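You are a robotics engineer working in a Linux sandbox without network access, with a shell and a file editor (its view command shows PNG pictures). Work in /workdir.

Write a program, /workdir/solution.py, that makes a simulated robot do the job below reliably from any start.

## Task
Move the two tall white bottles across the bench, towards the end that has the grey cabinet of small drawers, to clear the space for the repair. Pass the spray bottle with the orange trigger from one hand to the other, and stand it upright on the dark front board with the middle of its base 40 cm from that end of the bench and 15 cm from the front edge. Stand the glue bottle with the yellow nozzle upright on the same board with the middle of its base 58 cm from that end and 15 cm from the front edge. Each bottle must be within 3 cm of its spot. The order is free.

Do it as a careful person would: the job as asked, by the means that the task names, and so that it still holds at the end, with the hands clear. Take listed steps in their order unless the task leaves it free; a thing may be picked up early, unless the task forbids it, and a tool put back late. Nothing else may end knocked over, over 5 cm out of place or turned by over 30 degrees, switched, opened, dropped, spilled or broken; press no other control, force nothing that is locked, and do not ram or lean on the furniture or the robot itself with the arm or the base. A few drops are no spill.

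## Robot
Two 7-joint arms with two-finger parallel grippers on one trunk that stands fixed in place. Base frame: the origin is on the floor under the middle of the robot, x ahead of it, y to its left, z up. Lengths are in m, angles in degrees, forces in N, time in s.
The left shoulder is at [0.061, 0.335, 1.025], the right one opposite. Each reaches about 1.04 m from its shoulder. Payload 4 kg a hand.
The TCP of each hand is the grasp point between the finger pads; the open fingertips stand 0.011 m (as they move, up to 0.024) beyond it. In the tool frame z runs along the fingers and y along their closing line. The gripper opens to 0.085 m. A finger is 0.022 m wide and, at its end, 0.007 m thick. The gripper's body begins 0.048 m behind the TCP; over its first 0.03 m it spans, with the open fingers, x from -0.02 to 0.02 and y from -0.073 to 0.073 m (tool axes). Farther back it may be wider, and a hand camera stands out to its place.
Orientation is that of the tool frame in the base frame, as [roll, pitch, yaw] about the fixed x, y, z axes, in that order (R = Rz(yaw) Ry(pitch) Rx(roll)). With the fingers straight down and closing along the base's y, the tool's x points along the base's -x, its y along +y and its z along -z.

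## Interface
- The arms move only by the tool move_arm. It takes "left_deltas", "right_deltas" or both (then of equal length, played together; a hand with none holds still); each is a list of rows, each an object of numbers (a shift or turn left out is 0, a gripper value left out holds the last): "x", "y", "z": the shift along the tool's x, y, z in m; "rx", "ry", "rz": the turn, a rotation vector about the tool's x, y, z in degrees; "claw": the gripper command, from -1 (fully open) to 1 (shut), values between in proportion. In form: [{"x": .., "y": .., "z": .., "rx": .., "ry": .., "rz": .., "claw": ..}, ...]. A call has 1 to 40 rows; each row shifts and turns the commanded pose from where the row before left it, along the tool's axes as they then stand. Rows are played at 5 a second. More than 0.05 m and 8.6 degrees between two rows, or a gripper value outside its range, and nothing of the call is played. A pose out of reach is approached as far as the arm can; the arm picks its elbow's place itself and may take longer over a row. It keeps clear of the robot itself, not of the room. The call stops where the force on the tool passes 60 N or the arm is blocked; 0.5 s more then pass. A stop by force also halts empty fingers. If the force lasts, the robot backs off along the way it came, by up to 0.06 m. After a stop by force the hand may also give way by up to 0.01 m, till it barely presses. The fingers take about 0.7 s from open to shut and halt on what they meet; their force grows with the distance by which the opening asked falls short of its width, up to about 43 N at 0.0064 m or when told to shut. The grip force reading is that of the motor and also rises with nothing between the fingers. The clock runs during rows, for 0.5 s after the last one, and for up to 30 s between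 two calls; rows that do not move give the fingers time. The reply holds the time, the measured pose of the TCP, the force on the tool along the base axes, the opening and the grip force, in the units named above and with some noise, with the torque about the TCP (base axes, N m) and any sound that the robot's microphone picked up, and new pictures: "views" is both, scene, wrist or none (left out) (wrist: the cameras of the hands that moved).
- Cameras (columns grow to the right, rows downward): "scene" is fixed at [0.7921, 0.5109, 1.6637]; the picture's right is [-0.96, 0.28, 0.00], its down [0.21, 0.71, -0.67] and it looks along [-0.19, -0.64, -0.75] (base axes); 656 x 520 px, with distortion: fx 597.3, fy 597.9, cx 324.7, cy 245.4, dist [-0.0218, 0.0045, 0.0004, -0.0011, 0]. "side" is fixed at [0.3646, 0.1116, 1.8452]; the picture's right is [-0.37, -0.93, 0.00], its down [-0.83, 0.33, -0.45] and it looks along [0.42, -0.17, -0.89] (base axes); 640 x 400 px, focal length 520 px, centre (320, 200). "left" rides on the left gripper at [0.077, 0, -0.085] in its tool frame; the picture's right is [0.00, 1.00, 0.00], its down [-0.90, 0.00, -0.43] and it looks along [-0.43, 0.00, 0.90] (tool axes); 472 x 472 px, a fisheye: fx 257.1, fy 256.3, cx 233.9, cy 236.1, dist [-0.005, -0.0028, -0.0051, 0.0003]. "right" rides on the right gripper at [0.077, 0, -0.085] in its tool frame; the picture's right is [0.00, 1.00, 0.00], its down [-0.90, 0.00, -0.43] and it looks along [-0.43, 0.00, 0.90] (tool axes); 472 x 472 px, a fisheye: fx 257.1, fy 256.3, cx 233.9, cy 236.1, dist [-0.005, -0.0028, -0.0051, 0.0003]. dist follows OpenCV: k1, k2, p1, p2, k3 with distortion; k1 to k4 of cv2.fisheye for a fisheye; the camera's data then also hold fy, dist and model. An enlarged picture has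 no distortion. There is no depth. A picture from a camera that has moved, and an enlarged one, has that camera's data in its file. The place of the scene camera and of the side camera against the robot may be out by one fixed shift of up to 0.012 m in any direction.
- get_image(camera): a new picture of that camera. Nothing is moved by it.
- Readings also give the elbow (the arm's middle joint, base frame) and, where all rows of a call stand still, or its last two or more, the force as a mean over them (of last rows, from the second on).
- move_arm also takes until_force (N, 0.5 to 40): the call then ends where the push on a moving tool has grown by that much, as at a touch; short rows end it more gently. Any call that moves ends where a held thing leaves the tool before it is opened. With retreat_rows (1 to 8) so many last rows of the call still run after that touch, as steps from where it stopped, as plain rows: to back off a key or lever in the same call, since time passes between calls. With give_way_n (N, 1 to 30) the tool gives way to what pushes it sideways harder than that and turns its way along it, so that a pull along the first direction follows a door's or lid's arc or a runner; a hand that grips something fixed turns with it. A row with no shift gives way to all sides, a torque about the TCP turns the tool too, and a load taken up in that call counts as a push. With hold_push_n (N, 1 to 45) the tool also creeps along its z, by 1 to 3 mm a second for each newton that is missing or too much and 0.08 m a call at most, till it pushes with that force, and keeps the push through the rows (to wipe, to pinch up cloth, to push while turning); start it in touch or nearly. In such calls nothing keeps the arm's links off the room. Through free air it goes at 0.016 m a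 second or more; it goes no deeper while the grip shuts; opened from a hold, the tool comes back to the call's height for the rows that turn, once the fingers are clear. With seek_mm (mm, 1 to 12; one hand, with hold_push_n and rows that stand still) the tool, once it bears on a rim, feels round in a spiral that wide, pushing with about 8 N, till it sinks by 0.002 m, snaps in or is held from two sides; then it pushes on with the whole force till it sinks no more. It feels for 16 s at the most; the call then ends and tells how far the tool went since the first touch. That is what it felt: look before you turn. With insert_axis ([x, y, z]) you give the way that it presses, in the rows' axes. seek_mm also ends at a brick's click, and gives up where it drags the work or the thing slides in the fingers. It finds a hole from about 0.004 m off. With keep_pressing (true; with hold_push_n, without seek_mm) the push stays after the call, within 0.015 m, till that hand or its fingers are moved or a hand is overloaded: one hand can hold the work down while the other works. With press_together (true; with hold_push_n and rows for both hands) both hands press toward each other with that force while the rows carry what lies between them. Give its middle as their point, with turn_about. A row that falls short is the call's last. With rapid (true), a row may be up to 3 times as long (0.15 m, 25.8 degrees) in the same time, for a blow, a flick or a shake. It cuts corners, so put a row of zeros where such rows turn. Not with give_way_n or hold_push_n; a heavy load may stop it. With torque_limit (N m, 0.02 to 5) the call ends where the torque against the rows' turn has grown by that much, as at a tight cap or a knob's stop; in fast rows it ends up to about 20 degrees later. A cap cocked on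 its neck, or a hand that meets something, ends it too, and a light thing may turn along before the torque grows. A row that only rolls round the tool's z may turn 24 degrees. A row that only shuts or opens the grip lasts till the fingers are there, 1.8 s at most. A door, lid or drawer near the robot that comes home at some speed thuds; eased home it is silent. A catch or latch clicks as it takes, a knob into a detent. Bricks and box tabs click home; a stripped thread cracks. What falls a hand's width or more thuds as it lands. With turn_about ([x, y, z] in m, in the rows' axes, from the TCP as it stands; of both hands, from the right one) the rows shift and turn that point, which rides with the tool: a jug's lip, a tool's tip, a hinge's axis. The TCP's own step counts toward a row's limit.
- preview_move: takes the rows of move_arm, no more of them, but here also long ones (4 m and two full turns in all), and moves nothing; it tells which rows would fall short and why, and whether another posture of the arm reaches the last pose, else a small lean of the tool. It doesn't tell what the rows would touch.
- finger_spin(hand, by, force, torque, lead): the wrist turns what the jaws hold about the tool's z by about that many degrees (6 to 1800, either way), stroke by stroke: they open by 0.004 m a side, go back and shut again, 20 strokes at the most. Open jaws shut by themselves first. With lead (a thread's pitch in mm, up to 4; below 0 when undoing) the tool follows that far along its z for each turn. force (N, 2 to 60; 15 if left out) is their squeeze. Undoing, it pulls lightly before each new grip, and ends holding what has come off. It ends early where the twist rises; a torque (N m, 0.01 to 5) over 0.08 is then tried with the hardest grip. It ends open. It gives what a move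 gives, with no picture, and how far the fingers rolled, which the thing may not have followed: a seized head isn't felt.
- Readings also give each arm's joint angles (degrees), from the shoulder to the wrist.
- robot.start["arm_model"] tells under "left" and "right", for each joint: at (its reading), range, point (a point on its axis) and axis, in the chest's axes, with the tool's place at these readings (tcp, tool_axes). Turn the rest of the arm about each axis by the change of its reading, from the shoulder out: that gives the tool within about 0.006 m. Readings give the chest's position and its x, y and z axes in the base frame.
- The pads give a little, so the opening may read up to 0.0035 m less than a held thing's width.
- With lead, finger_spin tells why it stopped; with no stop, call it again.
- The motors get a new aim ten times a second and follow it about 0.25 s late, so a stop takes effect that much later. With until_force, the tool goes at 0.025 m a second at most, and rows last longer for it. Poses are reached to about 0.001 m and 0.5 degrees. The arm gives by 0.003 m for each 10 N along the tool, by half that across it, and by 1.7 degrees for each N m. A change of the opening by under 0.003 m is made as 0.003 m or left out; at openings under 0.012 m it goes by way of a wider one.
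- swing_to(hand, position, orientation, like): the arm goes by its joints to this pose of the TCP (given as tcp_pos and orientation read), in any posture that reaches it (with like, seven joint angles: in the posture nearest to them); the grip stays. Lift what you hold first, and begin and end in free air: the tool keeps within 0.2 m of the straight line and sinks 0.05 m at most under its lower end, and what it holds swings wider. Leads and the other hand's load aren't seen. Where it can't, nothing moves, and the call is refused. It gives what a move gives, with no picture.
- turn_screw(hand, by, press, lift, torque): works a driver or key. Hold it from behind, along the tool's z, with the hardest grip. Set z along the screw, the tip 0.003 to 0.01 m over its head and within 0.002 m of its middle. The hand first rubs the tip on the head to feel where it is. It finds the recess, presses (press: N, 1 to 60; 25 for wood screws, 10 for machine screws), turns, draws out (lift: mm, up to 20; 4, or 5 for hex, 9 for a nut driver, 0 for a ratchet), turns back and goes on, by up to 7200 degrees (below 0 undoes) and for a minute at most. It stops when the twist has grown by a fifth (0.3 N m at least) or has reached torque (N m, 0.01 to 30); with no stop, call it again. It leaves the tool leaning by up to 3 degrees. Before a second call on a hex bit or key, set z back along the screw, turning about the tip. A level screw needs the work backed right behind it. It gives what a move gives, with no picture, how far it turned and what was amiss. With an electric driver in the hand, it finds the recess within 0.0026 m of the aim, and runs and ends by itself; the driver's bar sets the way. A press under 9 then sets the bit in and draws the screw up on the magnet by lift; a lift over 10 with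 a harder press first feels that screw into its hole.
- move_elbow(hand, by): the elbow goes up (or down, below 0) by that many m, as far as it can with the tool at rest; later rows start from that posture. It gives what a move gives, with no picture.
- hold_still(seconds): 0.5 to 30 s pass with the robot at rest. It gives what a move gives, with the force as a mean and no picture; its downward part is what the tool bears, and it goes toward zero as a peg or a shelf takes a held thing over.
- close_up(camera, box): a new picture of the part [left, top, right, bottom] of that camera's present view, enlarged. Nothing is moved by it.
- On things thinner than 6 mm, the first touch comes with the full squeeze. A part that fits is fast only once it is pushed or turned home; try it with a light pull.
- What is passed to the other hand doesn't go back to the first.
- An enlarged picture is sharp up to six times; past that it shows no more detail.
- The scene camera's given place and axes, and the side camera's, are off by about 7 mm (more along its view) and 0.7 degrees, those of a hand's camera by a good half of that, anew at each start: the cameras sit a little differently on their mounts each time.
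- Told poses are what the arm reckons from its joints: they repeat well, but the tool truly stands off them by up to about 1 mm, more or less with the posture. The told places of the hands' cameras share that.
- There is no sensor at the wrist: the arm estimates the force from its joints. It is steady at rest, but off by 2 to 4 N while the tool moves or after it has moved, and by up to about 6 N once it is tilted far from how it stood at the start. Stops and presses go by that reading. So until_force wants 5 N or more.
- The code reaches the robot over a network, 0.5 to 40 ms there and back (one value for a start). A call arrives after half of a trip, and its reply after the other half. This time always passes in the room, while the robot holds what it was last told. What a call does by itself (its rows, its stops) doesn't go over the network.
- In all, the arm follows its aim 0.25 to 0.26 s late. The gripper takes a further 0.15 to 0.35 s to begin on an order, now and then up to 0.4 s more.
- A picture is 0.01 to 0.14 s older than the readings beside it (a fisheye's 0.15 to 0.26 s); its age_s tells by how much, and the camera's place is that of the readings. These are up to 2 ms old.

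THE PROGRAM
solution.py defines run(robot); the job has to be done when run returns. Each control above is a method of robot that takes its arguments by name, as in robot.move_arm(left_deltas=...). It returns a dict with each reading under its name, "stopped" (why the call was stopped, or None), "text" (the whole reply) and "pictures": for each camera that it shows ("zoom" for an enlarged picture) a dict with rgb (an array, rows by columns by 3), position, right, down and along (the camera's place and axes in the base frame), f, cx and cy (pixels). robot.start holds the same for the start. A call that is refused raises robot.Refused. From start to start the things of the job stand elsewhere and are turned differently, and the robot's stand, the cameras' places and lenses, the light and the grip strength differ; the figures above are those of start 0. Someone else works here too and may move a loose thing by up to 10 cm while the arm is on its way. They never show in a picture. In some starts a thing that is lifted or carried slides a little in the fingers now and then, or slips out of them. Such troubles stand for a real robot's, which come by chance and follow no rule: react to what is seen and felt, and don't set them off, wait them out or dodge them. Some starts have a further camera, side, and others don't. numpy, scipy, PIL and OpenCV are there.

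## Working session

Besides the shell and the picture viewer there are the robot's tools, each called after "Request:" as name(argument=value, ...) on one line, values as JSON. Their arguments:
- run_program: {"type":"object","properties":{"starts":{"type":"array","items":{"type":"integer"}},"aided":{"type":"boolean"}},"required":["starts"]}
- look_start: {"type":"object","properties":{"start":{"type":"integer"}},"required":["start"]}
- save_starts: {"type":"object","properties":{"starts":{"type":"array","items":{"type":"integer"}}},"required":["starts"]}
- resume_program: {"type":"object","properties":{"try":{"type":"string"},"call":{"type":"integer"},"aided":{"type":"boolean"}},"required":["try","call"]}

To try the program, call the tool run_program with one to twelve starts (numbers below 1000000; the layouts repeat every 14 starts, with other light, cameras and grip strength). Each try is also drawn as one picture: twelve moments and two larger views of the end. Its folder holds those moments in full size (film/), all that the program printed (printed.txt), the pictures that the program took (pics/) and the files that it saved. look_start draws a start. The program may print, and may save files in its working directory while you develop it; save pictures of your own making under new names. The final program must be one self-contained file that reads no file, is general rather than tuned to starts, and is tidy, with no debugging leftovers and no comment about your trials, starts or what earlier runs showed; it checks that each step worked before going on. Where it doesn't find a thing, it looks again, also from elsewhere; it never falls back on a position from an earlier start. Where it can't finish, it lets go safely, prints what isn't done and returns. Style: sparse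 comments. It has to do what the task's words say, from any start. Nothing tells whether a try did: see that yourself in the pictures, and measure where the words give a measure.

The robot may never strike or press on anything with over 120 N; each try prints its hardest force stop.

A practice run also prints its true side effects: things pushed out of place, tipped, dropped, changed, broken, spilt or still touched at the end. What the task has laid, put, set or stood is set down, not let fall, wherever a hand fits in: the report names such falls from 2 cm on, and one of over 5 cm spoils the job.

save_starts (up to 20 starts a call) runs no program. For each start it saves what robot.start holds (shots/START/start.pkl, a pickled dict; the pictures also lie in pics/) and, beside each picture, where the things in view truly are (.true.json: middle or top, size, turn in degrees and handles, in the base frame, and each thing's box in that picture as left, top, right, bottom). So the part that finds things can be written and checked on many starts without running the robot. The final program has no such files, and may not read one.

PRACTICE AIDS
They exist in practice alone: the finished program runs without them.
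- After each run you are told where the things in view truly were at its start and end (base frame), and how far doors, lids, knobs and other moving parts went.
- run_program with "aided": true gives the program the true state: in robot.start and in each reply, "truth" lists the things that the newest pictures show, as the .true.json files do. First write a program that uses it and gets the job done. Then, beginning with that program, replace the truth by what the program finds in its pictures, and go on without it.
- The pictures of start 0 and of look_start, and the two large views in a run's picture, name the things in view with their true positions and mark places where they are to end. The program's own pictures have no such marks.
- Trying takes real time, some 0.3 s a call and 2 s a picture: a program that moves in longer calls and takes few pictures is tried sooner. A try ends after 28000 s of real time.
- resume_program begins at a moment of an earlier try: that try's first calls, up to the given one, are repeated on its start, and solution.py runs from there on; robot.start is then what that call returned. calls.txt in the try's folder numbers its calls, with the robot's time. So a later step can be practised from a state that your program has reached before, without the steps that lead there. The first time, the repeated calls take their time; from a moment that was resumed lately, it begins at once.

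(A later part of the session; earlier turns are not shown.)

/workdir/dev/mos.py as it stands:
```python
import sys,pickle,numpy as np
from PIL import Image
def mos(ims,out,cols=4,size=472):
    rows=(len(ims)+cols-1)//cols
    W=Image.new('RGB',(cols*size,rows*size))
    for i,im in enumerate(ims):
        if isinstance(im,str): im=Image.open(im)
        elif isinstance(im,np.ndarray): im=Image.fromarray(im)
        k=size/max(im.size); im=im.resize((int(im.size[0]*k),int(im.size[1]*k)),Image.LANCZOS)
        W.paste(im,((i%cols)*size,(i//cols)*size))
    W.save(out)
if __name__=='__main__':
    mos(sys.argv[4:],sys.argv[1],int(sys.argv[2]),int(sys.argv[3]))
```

View /workdir/pics/a.png

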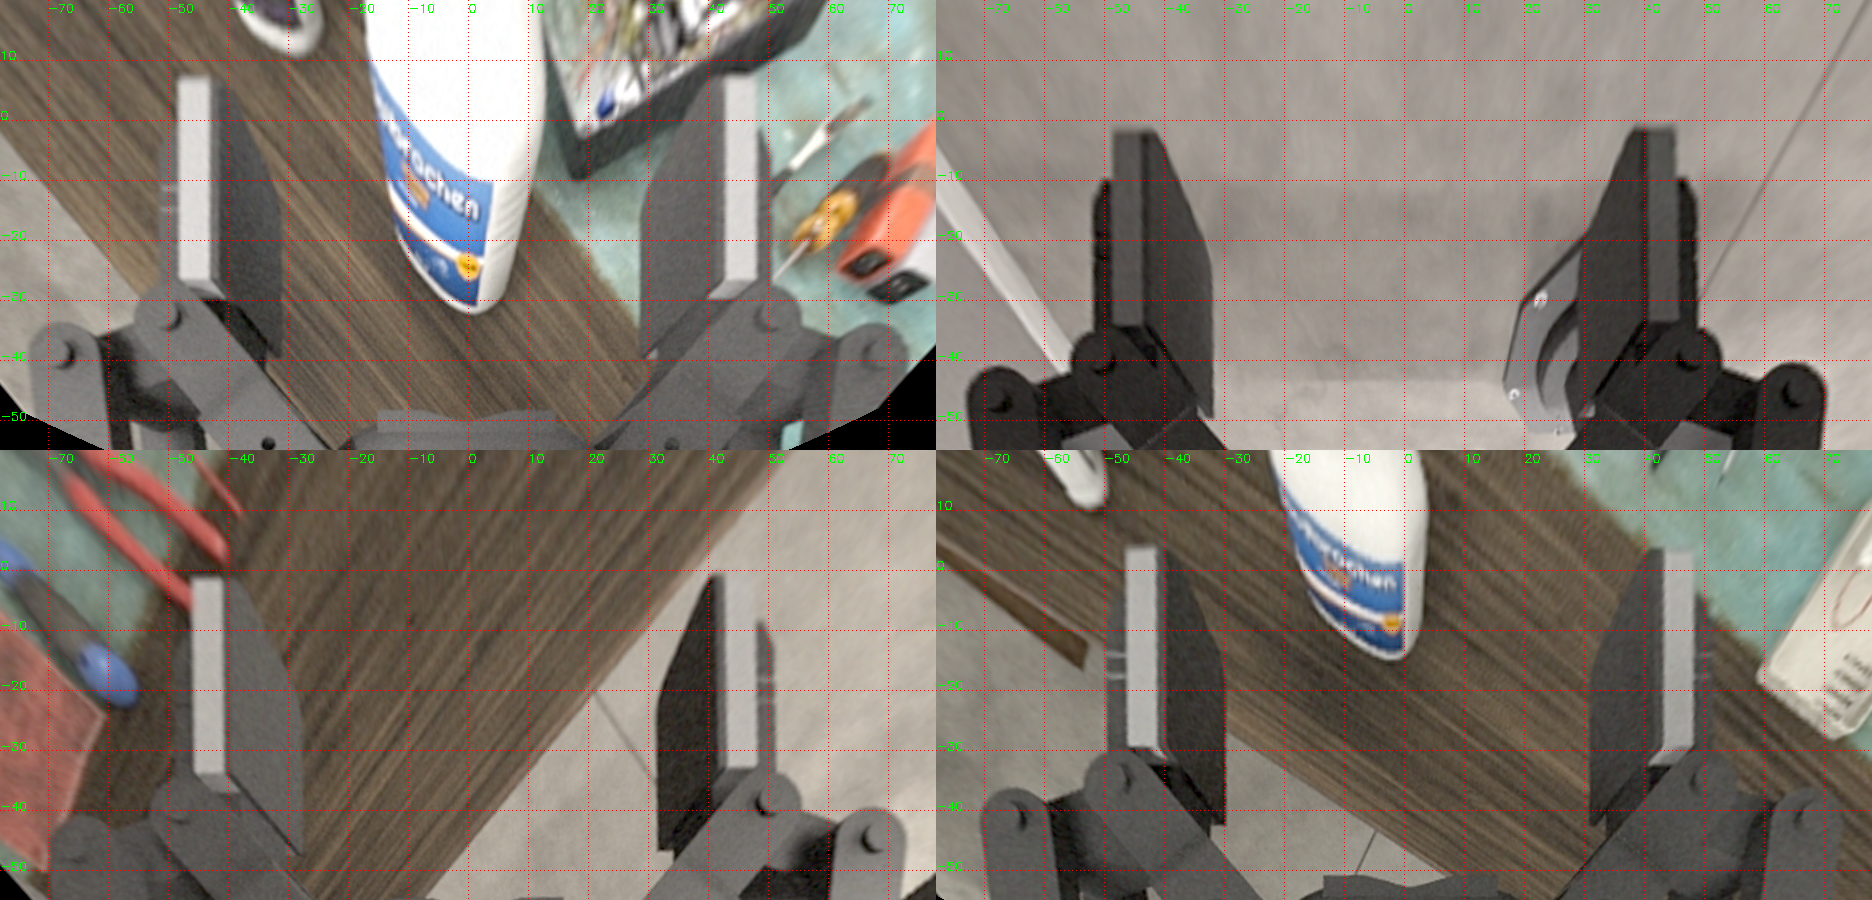

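View /workdir/pics/b.png

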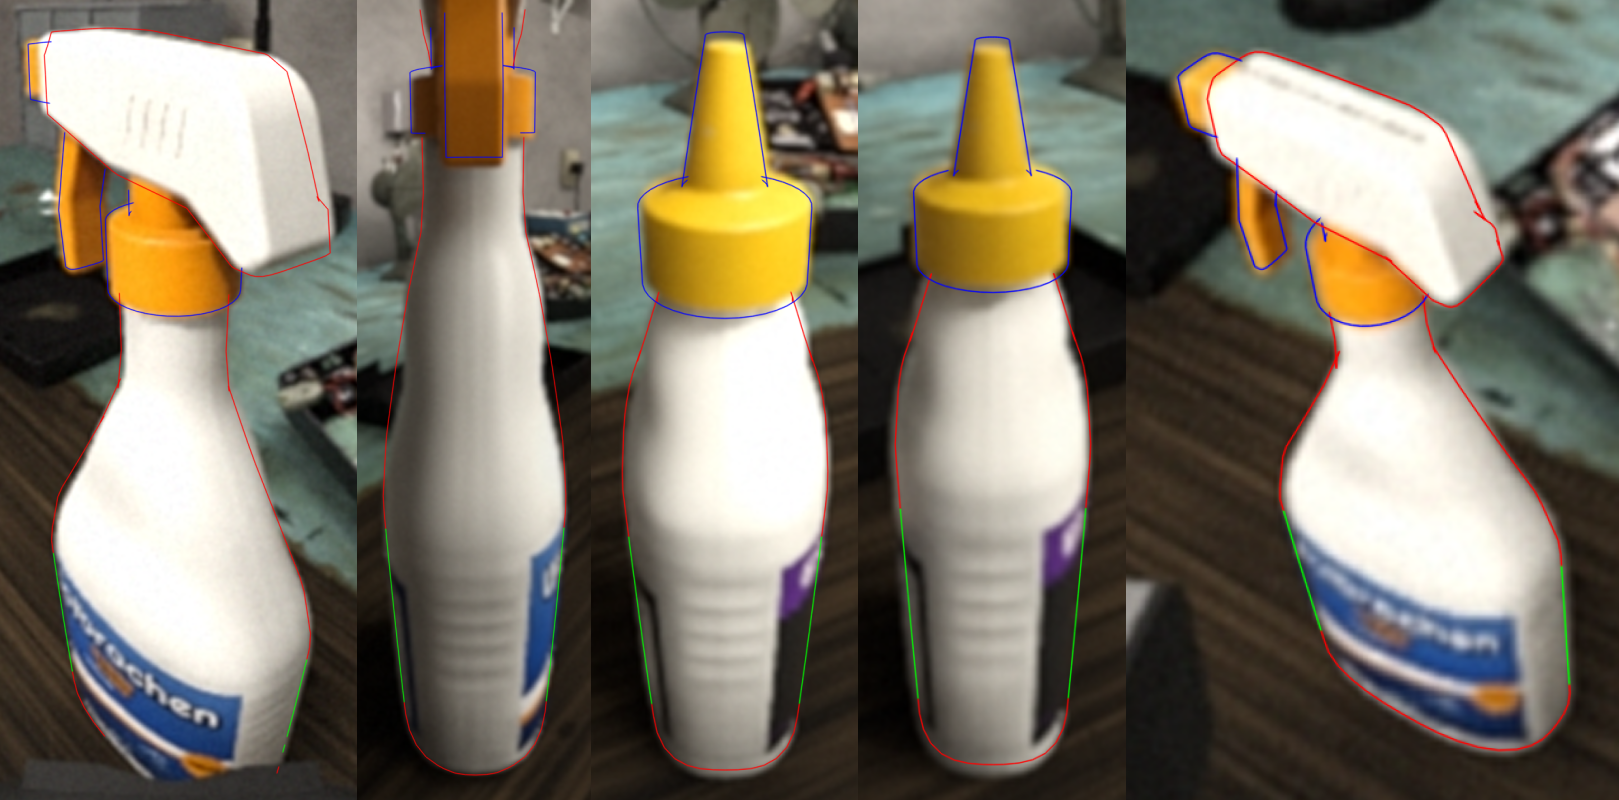

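```bash
cd /workdir; ls; ls dev runs | head -100; cat dev/p1_see.py
```

```text
dev
pics
runs
shots
solution.py
start0
dev:
aided1.py
aided2.py
aided3.py
base.py
cal.pkl
cam.py
ds.py
kin.py
lg.sh
mos.py
p1_see.py
rect.py
rect2.py
t_cal.py
t_view.py

runs:
002_start13
003_start6
004_start0
004_start10
004_start3
005_start10
006_start10
007_start3
008_start6
009_start1
009_start10
009_start11
009_start12
009_start13
009_start2
009_start3
009_start4
009_start5
009_start7
009_start8
009_start9
010_start1
010_start11
010_start14
010_start15
010_start16
010_start17
010_start8
010_start9
"""Moves the spray bottle (by way of both hands) and the glue bottle to their spots on the bench."""
from dataclasses import dataclass
from itertools import product

import cv2
import numpy as np
from scipy.spatial import cKDTree
from scipy.spatial.transform import Rotation

BENCH_Z = 0.85
UP = np.array([0.0, 0.0, 1.0])
WHITE, TINTED, LABEL = 0, 1, 2


# ---------------------------------------------------------------- poses (4 x 4 matrices)

def pose(position=(0, 0, 0), rotation=np.eye(3)):
    T = np.eye(4)
    T[:3, :3], T[:3, 3] = rotation, position
    return T


def inverse(T):
    return pose(-T[:3, :3].T @ T[:3, 3], T[:3, :3].T)


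def apply(T, points):
    return np.asarray(points) @ T[:3, :3].T + T[:3, 3]


def shifted(T, by):
    return pose(T[:3, 3] + by, T[:3, :3])


def turn(axis, degrees):
    return Rotation.from_rotvec(np.asarray(axis) * degrees, degrees=True).as_matrix()


def unit(v):
    return v / (np.linalg.norm(v, axis=-1, keepdims=True) + 1e-12)


def wrap(degrees, period=360):
    return (degrees + period / 2) % period - period / 2


def bearing(v):
    return np.degrees(np.arctan2(v[1], v[0]))


def standing(xy, yaw, lift=0.0):
    return pose([xy[0], xy[1], BENCH_Z + lift], turn(UP, yaw))


def tilt(T):
    return np.degrees(np.arccos(np.clip(T[2, 2], -1, 1)))


def ramp(x, low, high):
    return np.clip((x - low) / (high - low), 0, 1)


# ---------------------------------------------------------------- shapes

class Shape:
    """A bottle as stacks of rounded rings: (height, offset, half length, half thickness, squareness), in mm.

    Its frame has the origin in the middle of the base, z up and x along the long side.
    """

    def __init__(self, parts, label):
        self.parts = [np.array(rings, float) * [1e-3, 1e-3, 1e-3, 1e-3, 1] for _, rings in parts]
        centres, areas, paints, ends, sides = [], [], [], [], []
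        for (paint, _), rings in zip(parts, self.parts):
            a = self._mesh(rings)
            b = np.roll(a, -1, 1)
            centre = (a[:-1] + a[1:] + b[:-1] + b[1:]) / 4
            face = sum(map(len, centres)) + np.arange(centre.size // 3).reshape(centre.shape[:2])
            centres.append(centre.reshape(-1, 3))
            areas.append(np.cross(b[1:] - a[:-1], a[1:] - b[:-1]).reshape(-1, 3) / 2)
            paints.append(np.full(face.size, paint))
            ends += [np.stack([a[:-1], a[1:]], -2).reshape(-1, 2, 3), np.stack([a, b], -2)[1:-1].reshape(-1, 2, 3)]
            sides += [np.dstack([face, np.roll(face, 1, 1)]).reshape(-1, 2), np.dstack([face[:-1], face[1:]]).reshape(-1, 2)]
        self.centres, self.areas, self.paints, self.ends, self.sides = map(
            np.concatenate, (centres, areas, paints, ends, sides))
        low, high, half_width = np.array(label) / 1000
        x, _, z = self.centres.T
        self.paints[(z > low) & (z < high) & (abs(x) < half_width)] = LABEL
        self.height = z.max()
        self.tree = cKDTree(self.centres)

    @staticmethod
    def _mesh(rings):
        rows = [np.linspace(a, b, int((b[0] - a[0]) / 0.007) + 1, endpoint=False) for a, b in zip(rings, rings[1:])]
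        shrink = np.array([[1, 1, k, k, 1] for k in (0.01, 0.5)])
        z, offset, a, b, power = np.vstack([rings[0] * shrink, *rows, rings[-1], rings[-1] * shrink[::-1]]).T[..., None]
        angle = np.linspace(0, 2 * np.pi, 40, endpoint=False)
        c, s = np.cos(angle), np.sin(angle)
        r = (abs(c) ** power + abs(s) ** power) ** (-1 / power)
        return np.dstack([offset + a * r * c, b * r * s, z + 0 * r])

    def contains(self, points):
        inside = np.zeros(points.shape[:-1], bool)
        for rings in self.parts:
            near = (points[..., 2] > rings[0, 0]) & (points[..., 2] < rings[-1, 0]) & (abs(points[..., 1]) < rings[:, 3].max())
            x, y, z = points[near].T
            offset, a, b, power = (np.interp(z, rings[:, 0], column) for column in rings.T[1:])
            inside[near] |= abs((x - offset) / a) ** power + abs(y / b) ** power < 1
        return inside

    def outline(self, eye):
        """The mesh edges that bound the shape as seen from eye: their ends, outward normals and paints."""
        front = ((eye - self.centres) * self.areas).sum(1) > 0
        rim = front[self.sides[:, 0]] != front[self.sides[:, 1]]
        faces = self.sides[rim]
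        return self.ends[rim], unit(unit(self.areas[faces]).sum(1)), self.paints[faces].max(1)


SPRAY_SHAPE = Shape([
    (WHITE, [(0, 0, 50, 25, 2.6), (8, 0, 54.5, 29, 2.6), (100, 0, 54, 29, 2.6), (118, 0, 49, 27, 2.5),
             (140, 0, 36, 23, 2.3), (160, 0, 24.5, 19, 2.1), (178, 0, 15.5, 14.8, 2), (190, 0, 13.8, 13.8, 2),
             (212, 0, 13.8, 13.8, 2)]),
    (TINTED, [(208, 0, 16.7, 16.7, 2), (226, 0, 16.7, 16.7, 2), (227, 0, 11, 11, 2), (240, 0, 11, 11, 2)]),
    (WHITE, [(227, 35, 5, 12, 5), (236, 27, 11.5, 13, 5), (238, 12, 25, 13, 5), (248, -5.5, 39, 13, 5),
             (264, -9, 35.5, 13, 5), (267, -11, 32.5, 12, 5), (270, -30, 12, 10, 5)]),
    (TINTED, [(250, -50, 8, 8, 5), (266, -50, 8, 8, 5)]),
    (TINTED, [(201, -42, 2.5, 6, 4), (218, -43.5, 3.5, 6, 4), (248, -36, 4.5, 6, 4)]),
], label=(12, 92, 50))

GLUE_SHAPE = Shape([
    (WHITE, [(0, 0, 29, 17.5, 3), (6, 0, 33, 21, 3), (92, 0, 33, 21, 3), (102, 0, 30, 20, 2.8),
             (116, 0, 19.5, 15.5, 2.3), (126, 0, 12.5, 12.5, 2), (134, 0, 12.5, 12.5, 2)]),
    (TINTED, [(130, 0, 15, 15, 2), (145, 0, 15, 15, 2), (148, 0, 7.3, 7.3, 2), (175, 0, 3, 3, 2)]),
], label=(12, 76, 30))

# Boxes in the tool frame (low corner, high corner): palm, wrist, camera side, lower block.
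HAND_BOXES = np.array([[(-20, -40, -110), (20, 40, -48)], [(-42, -42, -330), (42, 42, -105)],
                       [(0, -25, -170), (100, 25, -90)], [(-56, -20, -124), (0, 20, -86)]]) / 1000


def hand_boxes(gap):
    y, tip = gap / 2, 0.024 - 0.013 * (gap / 0.085) ** 2
    finger = np.array([[(-0.012, y, tip - 0.045), (0.012, y + 0.014, tip)],
                       [(-0.02, y, -0.06), (0.02, y + 0.032, tip - 0.04)],
                       [(-0.02, 0, -0.095), (0.02, 0.073, -0.048)]])
    return np.concatenate([HAND_BOXES, finger, np.sort(finger * [1, -1, 1], 1)])


class HandShape:
    def __init__(self, gap):
        self.boxes = hand_boxes(gap)

    def contains(self, points):
        inside = np.zeros(points.shape[:-1], bool)
        near = (points[..., 2] < 0.025) & (abs(points[..., 1]) < 0.075) & (abs(points[..., 0]) < 0.1)
        p = points[near][:, None]
        inside[near] = ((p > self.boxes[:, 0]) & (p < self.boxes[:, 1])).all(2).any(1)
        return inside


# ---------------------------------------------------------------- pictures

class View:
    """A picture with its camera; solids are the (shape, pose) pairs that may hide something in it."""

    def __init__(self, picture, offset=0.0, solids=()):
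        self.lens, self.solids = picture, list(solids)
        self.eye = np.asarray(picture["position"], float) + offset
        self.axes = np.array([picture["right"], picture["down"], picture["along"]], float)
        self.rgb = cv2.GaussianBlur(np.asarray(picture["rgb"], np.float32) / 255, (0, 0), 0.6)
        hue, saturation, value = cv2.split(cv2.cvtColor(self.rgb, cv2.COLOR_RGB2HSV))
        self.pale = self.rgb.min(2)
        self.white = ramp(saturation, 0.42, 0.28) * ramp(self.pale, 0.18, 0.36)
        self.tinted = ramp(hue, 20, 27) * ramp(hue, 72, 62) * ramp(saturation, 0.45, 0.62) * ramp(value, 0.25, 0.42)

    def project(self, points):
        x, y, z = np.moveaxis((points - self.eye) @ self.axes.T, -1, 0)
        lens, r = self.lens, np.hypot(x, y) + 1e-9
        k, angle = lens.get("dist", np.zeros(5)), np.arctan2(r, z)
        if lens.get("model") == "fisheye":
            scale = angle * np.polyval([k[3], k[2], k[1], k[0], 1], angle ** 2) / r
            u, v = x * scale, y * scale
        else:
            u, v = x / np.maximum(z, 1e-3), y / np.maximum(z, 1e-3)
            rr = u * u + v * v
            scale = np.polyval([k[4], k[1], k[0], 1], rr) + 2 * (k[2] * v + k[3] * u)
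            u, v = u * scale + k[3] * rr, v * scale + k[2] * rr
        pixels = np.stack([lens["cx"] + lens["f"] * u, lens["cy"] + lens.get("fy", lens["f"]) * v], -1)
        return np.where(angle[..., None] < 1.06, pixels, -1e4)

    def frames(self, pixels):
        return ((pixels > 1) & (pixels < np.array(self.pale.shape[::-1]) - 2)).all(-1)

    def sees(self, points, solids=()):
        seen = self.frames(self.project(points))
        rays = self.eye - points[seen]
        steps = np.minimum(0.002 + 0.3 * np.linspace(0, 1, 36) ** 2, np.linalg.norm(rays, axis=1)[:, None] - 0.02)
        probes = points[seen][:, None] + unit(rays)[:, None] * steps[..., None]
        hidden = np.zeros(len(rays), bool)
        for shape, T in [*self.solids, *solids]:
            hidden |= shape.contains(apply(inverse(T), probes)).any(1)
        seen[seen] = ~hidden
        return seen

    def edges(self, pixels, normals, paints, offsets):
        """How much it looks as if each paint ends at these offsets (pixels) along its outward normal."""
        half = np.maximum(1.0, offsets[:, 1:2] - offsets[:, :1])
        inner, outer = (pixels[:, None] + normals[:, None] * (offsets + d)[..., None] for d in (-half, half))
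        pale_in, pale_out = sample(self.pale, inner), sample(self.pale, outer)
        change = sample(self.rgb, inner) - sample(self.rgb, outer)
        strength = np.choose(paints[:, None], [
            (pale_in - pale_out) / (0.35 + 0.4 * pale_in),
            (change @ [0.6, 0.4, -1.0]) * 2 * sample(self.tinted, inner - normals[:, None]),
            abs(change).max(-1)])
        return np.tanh(2 * np.maximum(strength, 0)) * self.frames(outer)


def sample(image, pixels):
    flat = pixels.reshape(-1, 2).astype(np.float32)
    grid = np.resize(flat, (len(flat) // 1000 + 1, 1000, 2))
    values = cv2.remap(image, grid, None, cv2.INTER_LINEAR)
    return values.reshape(-1, *image.shape[2:])[:len(flat)].reshape(pixels.shape[:-1] + image.shape[2:])


def edge_terms(view, ends, outward, paints, spread):
    """Matches model edges to picture edges within about spread (m).

    Gives, for each edge: its pixel shift per metre of motion, the shift it asks for, a weight, and its support.
    """
    points = ends.mean(1)
    pixels = view.project(points)
    slope = np.stack([view.project(points + d) - pixels for d in 1e-5 * np.eye(3)], -1) / 1e-5
    along = np.einsum("nij,nj->ni", slope, ends[:, 1] - ends[:, 0])
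    normals = unit(along[:, ::-1] * [1, -1])
    normals *= np.sign(np.einsum("ni,nij,nj->n", normals, slope, outward))[:, None]
    gain = np.einsum("ni,nij->nj", normals, slope)
    sigma = np.hypot(spread * np.linalg.norm(gain, axis=1), 0.8)
    steps = np.linspace(-2.5, 2.5, 31)
    strength = view.edges(pixels, normals, paints, sigma[:, None] * steps)
    belief = strength ** 3 * np.exp(-steps ** 2 / 2)
    miss = sigma * (belief @ steps) / (belief.sum(1) + 1e-9)
    length = np.linalg.norm(along, axis=1)
    weight = length * belief.max(1) / (belief.max(1) + 0.02) / sigma ** 2
    return gain, miss, weight, length, ramp((strength * np.exp(-steps ** 2 / 4)).max(1), 0.05, 0.3)


def visible_outline(view, shape, T, solids):
    ends, outward, paints = shape.outline(apply(inverse(T), view.eye))
    ends, outward = apply(T, ends), outward @ T[:3, :3].T
    seen = view.sees(ends.mean(1) + 0.001 * outward, [(shape, T), *solids]) & view.frames(view.project(ends)).all(1)
    return ends[seen], outward[seen], paints[seen]


ON_BOARD = np.array([0.02, 0.02, 1e-4, 1e-4, 1e-4, 0.5])
IN_HAND = np.array([0.01, 0.01, 0.01, 0.08, 0.08, 0.15])


def refine(views, shape, T, freedom, solids=(), spreads=(8, 6, 4, 3, 2, 1.5, 1, 1, 0.7, 0.7)):
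    """Pulls the shape's outline onto the edges in the pictures; freedom bounds each step (m, rad)."""
    for spread in spreads:
        middle = apply(T, UP * shape.height / 2)
        H, g = np.diag(20 / freedom ** 2), np.zeros(6)
        for view in views:
            ends, outward, paints = visible_outline(view, shape, T, solids)
            if len(ends):
                gain, miss, weight, _, _ = edge_terms(view, ends, outward, paints, spread / 1000)
                J = np.hstack([gain, np.cross(ends.mean(1) - middle, gain)])
                H += J.T @ (J * weight[:, None])
                g += J.T @ (miss * weight)
        step = 1.3 * np.linalg.solve(H, g)
        T = pose(middle + step[:3], Rotation.from_rotvec(step[3:]).as_matrix()) @ pose(-middle) @ T
    return T


def agreement(view, shape, T, solids=()):
    """How well a picture bears out the shape at this pose (0 to 1), and how much of the shape it shows."""
    points, areas = apply(T, shape.centres[::3]), shape.areas[::3] @ T[:3, :3].T
    paints, size = shape.paints[::3], np.maximum((unit(view.eye - points) * areas).sum(1), 0)
    shown = size.copy()
    shown[size > 0] *= view.sees((points + 0.001 * unit(areas))[size > 0], [(shape, T), *solids])
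    outline = visible_outline(view, shape, T, solids)
    if shown.sum() < 0.08 * size.sum() or len(outline[0]) < 10:
        return 0.0, 0.0
    *_, length, support = edge_terms(view, *outline, 0.001)
    marks = [np.average(support, weights=length * np.where(outline[2] == LABEL, 0.2, 1))]
    for paint, image in ((WHITE, view.white), (TINTED, view.tinted)):
        own = paints == paint
        if shown[own].sum() > 0.15 * size[own].sum():
            marks.append(np.average(sample(image, view.project(points[own])), weights=shown[own]))
    return float(np.prod(marks)), shown.sum() / size.sum()
```

```bash
cd /workdir; cat dev/base.py dev/aided3.py dev/ds.py dev/t_cal.py
```

```text
import numpy as np, cv2, pickle
from scipy.spatial.transform import Rotation as Rot
np.set_printoptions(precision=4,suppress=True,linewidth=200)
def aim(yaw,pitch,roll=0):
    y,p=np.radians(yaw),np.radians(pitch)
    z=np.array([np.cos(y)*np.cos(p),np.sin(y)*np.cos(p),-np.sin(p)])
    yy=np.array([np.sin(y),-np.cos(y),0]); x=np.cross(yy,z)
    return np.c_[x,yy,z]@Rot.from_euler('z',roll,degrees=True).as_matrix()
class Bot:
    def __init__(s,robot): s.r=robot; s.now=dict(robot.start); s.shots=[]
    def take(s,rep):
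        s.now.update({k:v for k,v in rep.items() if k!='pictures'})
        if rep.get('stopped'): print('STOPPED',rep['stopped'])
        return rep
    def pose(s,h): return np.array(s.now[h+'_tcp_pos']),Rot.from_euler('xyz',s.now[h+'_orientation'],degrees=True).as_matrix()
    def rows(s,h,p1,R1,step=0.04,claw=None):
        p,R=s.pose(h); p1=np.array(p1,float)
        if R1 is None: R1=R
        rv=Rot.from_matrix(R.T@R1).as_rotvec(degrees=True)
        n=int(max(1,np.ceil(np.linalg.norm(p1-p)/step),np.ceil(np.linalg.norm(rv)/8)))
        out=[]
        for i in range(n):
            d=R.T@(p1-p)/n; r=rv/n
            row=dict(zip(('x','y','z','rx','ry','rz'),map(float,[*d,*r])))
            if claw is not None: row['claw']=claw
            out.append(row); R=R@Rot.from_rotvec(r,degrees=True).as_matrix()
        return out
    def go(s,h,p,R=None,step=0.04,claw=None,**k): return s.take(s.r.move_arm(**{h+'_deltas':s.rows(h,p,R,step,claw)},**k))
    def claw(s,h,c,n=1): return s.take(s.r.move_arm(**{h+'_deltas':[{'claw':c}]*n}))
    def swing(s,h,p,R,like): return s.take(s.r.swing_to(hand=h,position=[float(a) for a in p],orientation=[float(a) for a in Rot.from_matrix(R).as_euler('xyz',degrees=True)],like=like))
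    def pic(s,c,tag=''):
        rep=s.take(s.r.get_image(camera=c)); p=rep['pictures'][c]; p['tag']=tag;p['cam']=c;p['truth']=rep.get('truth'); s.shots.append(p); return p
    def zoom(s,c,box,tag=''):
        rep=s.take(s.r.close_up(camera=c,box=[int(b) for b in box])); p=rep['pictures']['zoom']; p['tag']=tag;p['cam']='zoom'+c;p['truth']=rep.get('truth'); s.shots.append(p); return p
    def show(s,h,tag=''):
        n=s.now; print(tag,n['t'],h,*[n[h+k] for k in ('_tcp_pos','_orientation','_contact_force','_moment','_finger_gap','_gripper_force','_joint angles')])
    def save(s): pickle.dump(s.shots,open('shots.pkl','wb'))
def hd(a): return np.array([np.cos(np.radians(a)),np.sin(np.radians(a)),0])
UP=np.array([0,0,1.])
SP,GL='spray bottle','glue bottle'
class Bot(Bot):
    K={}
    def T(b,n):
        for t in b.now.get('truth',[]): b.K[t['name']]=t
        return b.K[n]
    def foot(b,n): return np.r_[b.T(n)['centre'][:2],b.T(n)['foot_top_z'][0]]
    def log(b,h,tag,n):
        t=b.T(n); p,R=b.pose(h); N=b.now
        print(tag,N['t'],h,p,N[h+'_contact_force'],N[h+'_finger_gap'],N[h+'_gripper_force'],np.round(N[h+'_joint angles']).astype(int),'|',t['centre'],t['yaw'],t['tilt'],t['foot_top_z'][0],'rel',(R.T@(t['centre']-p)).round(3))
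class Bot(Bot):
    def smooth(s,h,p1,R1,speed=0.08,**k):
        p,R=s.pose(h); p1=np.array(p1,float)
        rv=Rot.from_matrix(R.T@R1).as_rotvec(degrees=True)
        n=int(min(40,max(2,np.ceil(1.57*np.linalg.norm(p1-p)/(speed*0.2)),np.ceil(1.57*np.linalg.norm(rv)/5))))
        f=np.diff((1-np.cos(np.linspace(0,np.pi,n+1)))/2); out=[]
        for a in f:
            out.append(dict(zip(('x','y','z','rx','ry','rz'),map(float,[*(R.T@(p1-p)*a),*(rv*a)])))); R=R@Rot.from_rotvec(rv*a,degrees=True).as_matrix()
        rep=s.take(s.r.move_arm(**{h+'_deltas':out},**k))
        x=[(k,v) for k,v in rep.items() if not k.startswith(('left','right','chest','pic')) and k not in ('t','text','truth','stopped')]
        if x: print('EXTRA',x)
        return rep
import numpy as np, cv2
def basis(p): return np.array([p['right'],p['down'],p['along']],float)
def project(p,P):
    c=(np.asarray(P,float)-np.asarray(p['position']))@basis(p).T
    x,y,z=c[...,0],c[...,1],c[...,2]
    k=p.get('dist')
    if p.get('model')=='fisheye':
        r=np.hypot(x,y)+1e-12; t=np.arctan2(r,z); t2=t*t
        d=t*(1+t2*(k[0]+t2*(k[1]+t2*(k[2]+t2*k[3]))))
        u,v=x/r*d,y/r*d
    else:
        u,v=x/z,y/z
        if k is not None:
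            r2=u*u+v*v; g=1+r2*(k[0]+r2*(k[1]+r2*k[4]))
            u,v=u*g+2*k[2]*u*v+k[3]*(r2+2*u*u), v*g+k[2]*(r2+2*v*v)+2*k[3]*u*v
    return np.stack([p['cx']+p['f']*u,p['cy']+p.get('fy',p['f'])*v],-1)
def rays(p,uv):
    uv=np.asarray(uv,float)
    a=(uv[...,0]-p['cx'])/p['f']; b=(uv[...,1]-p['cy'])/p.get('fy',p['f'])
    k=p.get('dist')
    if p.get('model')=='fisheye':
        d=np.hypot(a,b)+1e-12; t=d.copy()
        for _ in range(8):
            t2=t*t; t=d/(1+t2*(k[0]+t2*(k[1]+t2*(k[2]+t2*k[3]))))
        c=np.stack([a/d*np.sin(t),b/d*np.sin(t),np.cos(t)],-1)
    else:
        u,v=a,b
        if k is not None:
            for _ in range(8):
                r2=u*u+v*v; g=1+r2*(k[0]+r2*(k[1]+r2*k[4]))
                u,v=(a-2*k[2]*u*v-k[3]*(r2+2*u*u))/g,(b-k[2]*(r2+2*v*v)-2*k[3]*u*v)/g
        c=np.stack([u,v,np.ones_like(u)],-1); c/=np.linalg.norm(c,axis=-1,keepdims=True)
    return c@basis(p)
def onplane(p,uv,z):
    r=rays(p,uv); o=np.asarray(p['position'])
    return o+r*((z-o[2])/r[...,2])[...,None]
import numpy as np, cv2, pickle
from scipy.spatial.transform import Rotation as Rot
np.set_printoptions(precision=4,suppress=True,linewidth=200)
def aim(yaw,pitch,roll=0):
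    y,p=np.radians(yaw),np.radians(pitch)
    z=np.array([np.cos(y)*np.cos(p),np.sin(y)*np.cos(p),-np.sin(p)])
    yy=np.array([np.sin(y),-np.cos(y),0]); x=np.cross(yy,z)
    return np.c_[x,yy,z]@Rot.from_euler('z',roll,degrees=True).as_matrix()
class Bot:
    def __init__(s,robot): s.r=robot; s.now=dict(robot.start); s.shots=[]
    def take(s,rep):
        s.now.update({k:v for k,v in rep.items() if k!='pictures'})
        if rep.get('stopped'): print('STOPPED',rep['stopped'])
        return rep
    def pose(s,h): return np.array(s.now[h+'_tcp_pos']),Rot.from_euler('xyz',s.now[h+'_orientation'],degrees=True).as_matrix()
    def rows(s,h,p1,R1,step=0.04,claw=None):
        p,R=s.pose(h); p1=np.array(p1,float)
        if R1 is None: R1=R
        rv=Rot.from_matrix(R.T@R1).as_rotvec(degrees=True)
        n=int(max(1,np.ceil(np.linalg.norm(p1-p)/step),np.ceil(np.linalg.norm(rv)/8)))
        out=[]
        for i in range(n):
            d=R.T@(p1-p)/n; r=rv/n
            row=dict(zip(('x','y','z','rx','ry','rz'),map(float,[*d,*r])))
            if claw is not None: row['claw']=claw
            out.append(row); R=R@Rot.from_rotvec(r,degrees=True).as_matrix()
        return out
    def go(s,h,p,R=None,step=0.04,claw=None,**k): return s.take(s.r.move_arm(**{h+'_deltas':s.rows(h,p,R,step,claw)},**k))
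    def claw(s,h,c,n=1): return s.take(s.r.move_arm(**{h+'_deltas':[{'claw':c}]*n}))
    def swing(s,h,p,R,like): return s.take(s.r.swing_to(hand=h,position=[float(a) for a in p],orientation=[float(a) for a in Rot.from_matrix(R).as_euler('xyz',degrees=True)],like=like))
    def pic(s,c,tag=''):
        rep=s.take(s.r.get_image(camera=c)); p=rep['pictures'][c]; p['tag']=tag;p['cam']=c;p['truth']=rep.get('truth'); s.shots.append(p); return p
    def zoom(s,c,box,tag=''):
        rep=s.take(s.r.close_up(camera=c,box=[int(b) for b in box])); p=rep['pictures']['zoom']; p['tag']=tag;p['cam']='zoom'+c;p['truth']=rep.get('truth'); s.shots.append(p); return p
    def show(s,h,tag=''):
        n=s.now; print(tag,n['t'],h,*[n[h+k] for k in ('_tcp_pos','_orientation','_contact_force','_moment','_finger_gap','_gripper_force','_joint angles')])
    def save(s): pickle.dump(s.shots,open('shots.pkl','wb'))
def hd(a): return np.array([np.cos(np.radians(a)),np.sin(np.radians(a)),0])
UP=np.array([0,0,1.])
SP,GL='spray bottle','glue bottle'
class Bot(Bot):
    K={}
    def T(b,n):
        for t in b.now.get('truth',[]): b.K[t['name']]=t
        return b.K[n]
    def foot(b,n): return np.r_[b.T(n)['centre'][:2],b.T(n)['foot_top_z'][0]]
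    def log(b,h,tag,n):
        t=b.T(n); p,R=b.pose(h); N=b.now
        print(tag,N['t'],h,p,N[h+'_contact_force'],N[h+'_finger_gap'],N[h+'_gripper_force'],np.round(N[h+'_joint angles']).astype(int),'|',t['centre'],t['yaw'],t['tilt'],t['foot_top_z'][0],'rel',(R.T@(t['centre']-p)).round(3))
class Bot(Bot):
    def smooth(s,h,p1,R1,speed=0.08,**k):
        p,R=s.pose(h); p1=np.array(p1,float)
        rv=Rot.from_matrix(R.T@R1).as_rotvec(degrees=True)
        n=int(min(40,max(2,np.ceil(1.57*np.linalg.norm(p1-p)/(speed*0.2)),np.ceil(1.57*np.linalg.norm(rv)/5))))
        f=np.diff((1-np.cos(np.linspace(0,np.pi,n+1)))/2); out=[]
        for a in f:
            out.append(dict(zip(('x','y','z','rx','ry','rz'),map(float,[*(R.T@(p1-p)*a),*(rv*a)])))); R=R@Rot.from_rotvec(rv*a,degrees=True).as_matrix()
        rep=s.take(s.r.move_arm(**{h+'_deltas':out},**k))
        x=[(k,v) for k,v in rep.items() if not k.startswith(('left','right','chest','pic')) and k not in ('t','text','truth','stopped')]
        if x: print('EXTRA',x)
        return rep
def run(robot):
    b=Bot(robot); T,foot,log=b.T,b.foot,b.log
    top=T('bench front board')['top']; x0,y0=top[0]-0.14,top[1]+1.02
    def both(tag): print('   both',tag,foot(SP),T(SP)['yaw'],foot(GL),T(GL)['yaw'])
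    try:
        both('start')
        b.swing('right',[0.56,-0.48,1.2],aim(30,20),[-60,45,-55,110,0,25,50]); log('right','ready',SP)
        b.swing('left',[0.6,0.55,1.2],aim(0,70),[-30,20,0,60,0,80,20]); log('left','look',SP)
        b.pic('left','corner0');b.pic('right','survey'); both('survey')
        b.go('left',[0.58,0.4,1.15],aim(-45,20)); log('left','watch',SP); b.pic('left','survey')
        yaw=50; R=aim(yaw,-4)
        for d in (0.16,0.08,0.002):
            P=foot(SP)+UP*0.194-R[:,2]*d
            b.smooth('right',P,R,0.2); log('right','app',SP); b.pic('right','spray%d'%(d*100)); both('app')
        b.claw('right',1); log('right','closed',SP)
        b.smooth('right',P+UP*0.025,R,0.05); log('right','lift',SP); b.pic('right','held')
        G=foot(GL); lane=min(P[0],G[0]-0.09)
        z=P[2]+0.025
        for Q in ([lane,P[1]-0.02,z],[lane,G[1]+0.13,z]):
            p,_=b.pose('right'); n=int(np.ceil(np.linalg.norm(Q-p)/0.06))
            for i in range(n):
                rep=b.smooth('right',p+(Q-p)*(i+1)/n,R,0.06); log('right','lane',SP); b.pic('right','held')
                if rep['stopped']:
                    b.pic('left','lost'); b.pic('scene','lost'); b.claw('right',-1); log('right','lane-open',SP); b.pic('right','lost'); return
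        H=np.array([x0+0.13,max(G[1]+0.18,0.1),z])
        b.smooth('right',H,aim(72,-4)); log('right','meet',SP); b.pic('left','meet'); b.pic('right','meet');b.pic('scene','meet')
        if T(SP)['tilt']>20 or np.linalg.norm(foot(SP)[:2]-H[:2])>0.05: print('LOST'); return
        ly=T(SP)['yaw']; RL=aim(ly,15)
        for d in (0.14,0.07,0.0):
            P=foot(SP)+UP*0.08-hd(ly)*0.016-RL[:,2]*d
            b.smooth('left',P,RL,0.2); log('left','app',SP)
            if d: b.pic('left','take%d'%(d*100))
        b.claw('left',1); log('left','closed',SP); log('right','closed',SP)
        b.claw('right',-1); log('left','alone',SP)
        p,R=b.pose('right'); b.smooth('right',p-UP*0.005,R); b.smooth('right',p-UP*0.005-hd(72)*0.12,R); log('right','back',SP); b.pic('right','passed'); b.pic('left','passed')
        goal=np.array([x0+0.15,y0-0.4,0.85]); ly=-55; RL=aim(ly,15)
        P=goal+UP*0.08-hd(ly)*0.016
        b.smooth('left',P+UP*0.025,RL); log('left','over',SP); b.pic('right','over')
        b.go('left',P-UP*0.004,RL,step=0.004,until_force=10); log('left','down',SP)
        b.claw('left',-1); log('left','open',SP)
        b.smooth('left',P-RL[:,2]*0.12,RL); log('left','back',SP); b.pic('left','placed')
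        b.smooth('left',[0.58,0.4,1.15],aim(-45,20),0.2); log('left','watch',SP)
        p,R=b.pose('right'); b.smooth('right',p+UP*0.1,R,0.2)
        b.smooth('right',[0.58,-0.35,1.15],aim(25,20),0.2); log('right','watch',GL); b.pic('right','survey');b.pic('left','survey'); both('survey')
        yaw=(T(GL)['yaw']+90)%180-90
        h='right' if yaw>-10 else 'left'; yaw=np.clip(yaw,-60,65); R=aim(yaw,20)
        for d in (0.15,0.08,0.0):
            P=foot(GL)+UP*0.07-R[:,2]*(d+0.003)
            b.smooth(h,P,R,0.2); log(h,'app',GL); b.pic(h,'glue%d'%(d*100)); both('app')
        b.claw(h,1); log(h,'closed',GL)
        b.smooth(h,P+UP*0.025,R,0.05); log(h,'lift',GL); b.pic(h,'gheld')
        R=aim(35 if h=='right' else -30,20);P=np.array([x0+0.15,y0-0.58,0.92])-R[:,2]*0.003
        b.smooth(h,P+UP*0.025,R); log(h,'over',GL); b.pic(h,'gheld')
        b.go(h,P-UP*0.004,R,step=0.004,until_force=8); log(h,'down',GL)
        b.claw(h,-1); log(h,'open',GL)
        b.smooth(h,P-R[:,2]*0.12,R); log(h,'back',GL); b.pic(h,'gplaced'); both('end'); print('goals',goal,y0-0.58)
    finally: b.save()
import io,contextlib,traceback
_run=run
def run(robot):
    with open('log.txt','w') as f, contextlib.redirect_stdout(f):
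        try: _run(robot)
        except Exception: traceback.print_exc(file=f)
import sys,pickle,glob,time; sys.path.insert(0,'/workdir/dev')
import numpy as np, cv2
from mos import mos
np.set_printoptions(precision=2,suppress=True,linewidth=200)
CAM_POS=np.array([0.077,0,-0.085]); a=np.radians(25.37)
CAM_AX=np.array([[0,1,0],[-np.cos(a),0,-np.sin(a)],[-np.sin(a),0,np.cos(a)]])
def hand_of(p):
    A=np.array([p['right'],p['down'],p['along']]); R=A.T@CAM_AX
    T=np.eye(4); T[:3,:3]=R; T[:3,3]=p['position']-R@CAM_POS; return T
def truth(p,n):
    for t in p['truth'] or []:
        if t['name']==n: return t
def load(r): return pickle.load(open(f'/workdir/runs/{r}/shots.pkl','rb'))
def draw(M,view,items,k=2,crop=True):
    im=cv2.resize(np.asarray(view.lens['rgb']),None,fx=k,fy=k,interpolation=cv2.INTER_CUBIC); al=[]
    for sh,T in items:
        e,_,pa=M.visible_outline(view,sh,T,[i for i in items if i[0] is not sh])
        u=(view.project(e)+.5)*k-.5; al.append(u.reshape(-1,2))
        for (a,b),c in zip(u,pa): cv2.line(im,tuple((a*16).astype(int)),tuple((b*16).astype(int)),[(255,0,0),(0,0,255),(0,255,0)][c],1,cv2.LINE_AA,4)
    al=np.vstack(al)
    if crop and len(al):
        lo=np.maximum(al.min(0)-10*k,0).astype(int); hi=(al.max(0)+10*k).astype(int); im=im[lo[1]:hi[1],lo[0]:hi[0]]
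    return im
# reference calibration of the hand cameras from the true poses
from ds import *
import p1_see as M
from p1_see import *
SH={'spray bottle':SPRAY_SHAPE,'glue bottle':GLUE_SHAPE}
def corrected(p,c):
    H=hand_of(p); v=View(p,H[:3,:3]@c[:3],[(HandShape(0.085),H)])
    v.axes=v.axes@Rotation.from_rotvec(H[:3,:3]@c[3:]).as_matrix().T
    return v
def items(p):
    o=[]
    for n,sh in SH.items():
        t=truth(p,n)
        if t and t['tilt']==0 and t['foot_top_z'][0]==0.85: o.append((sh,standing(t['centre'],t['yaw'])))
    return o
TAGS=('survey','spray16','spray8','glue15','glue8','placed','gplaced')
if __name__=='__main__':
  out={}
  for r in sorted(glob.glob('/workdir/runs/009*')+glob.glob('/workdir/runs/010*')):
    r=r.split('/')[-1]; S=load(r)
    if len(S)<20: continue
    for cam in ('left','right'):
        P=[p for p in S if p['cam']==cam and p['tag'] in TAGS]
        c=np.zeros(6)
        for sp in (6,4,2,1,1,0.7,0.5):
            A=np.diag([1/.004**2]*3+[1/.007**2]*3)*10; g=-A@c
            for p in P:
                v=corrected(p,c); R=hand_of(p)[:3,:3]; it=items(p)
                for sh,T in it:
                    o=visible_outline(v,sh,T,[i for i in it if i[0] is not sh])
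                    if len(o[0])==0: continue
                    gain,miss,w,_,_=edge_terms(v,*o,sp/1000)
                    J=-np.hstack([gain@R,np.cross(o[0].mean(1)-v.eye,gain)@R])
                    A+=J.T@(J*w[:,None]); g+=J.T@(miss*w)
            c+=1.2*np.linalg.solve(A,g)
        out[r,cam]=c; print(r,cam,c[:3]*1000,np.degrees(c[3:]))
  pickle.dump(out,open('/workdir/dev/cal.pkl','wb'))
```

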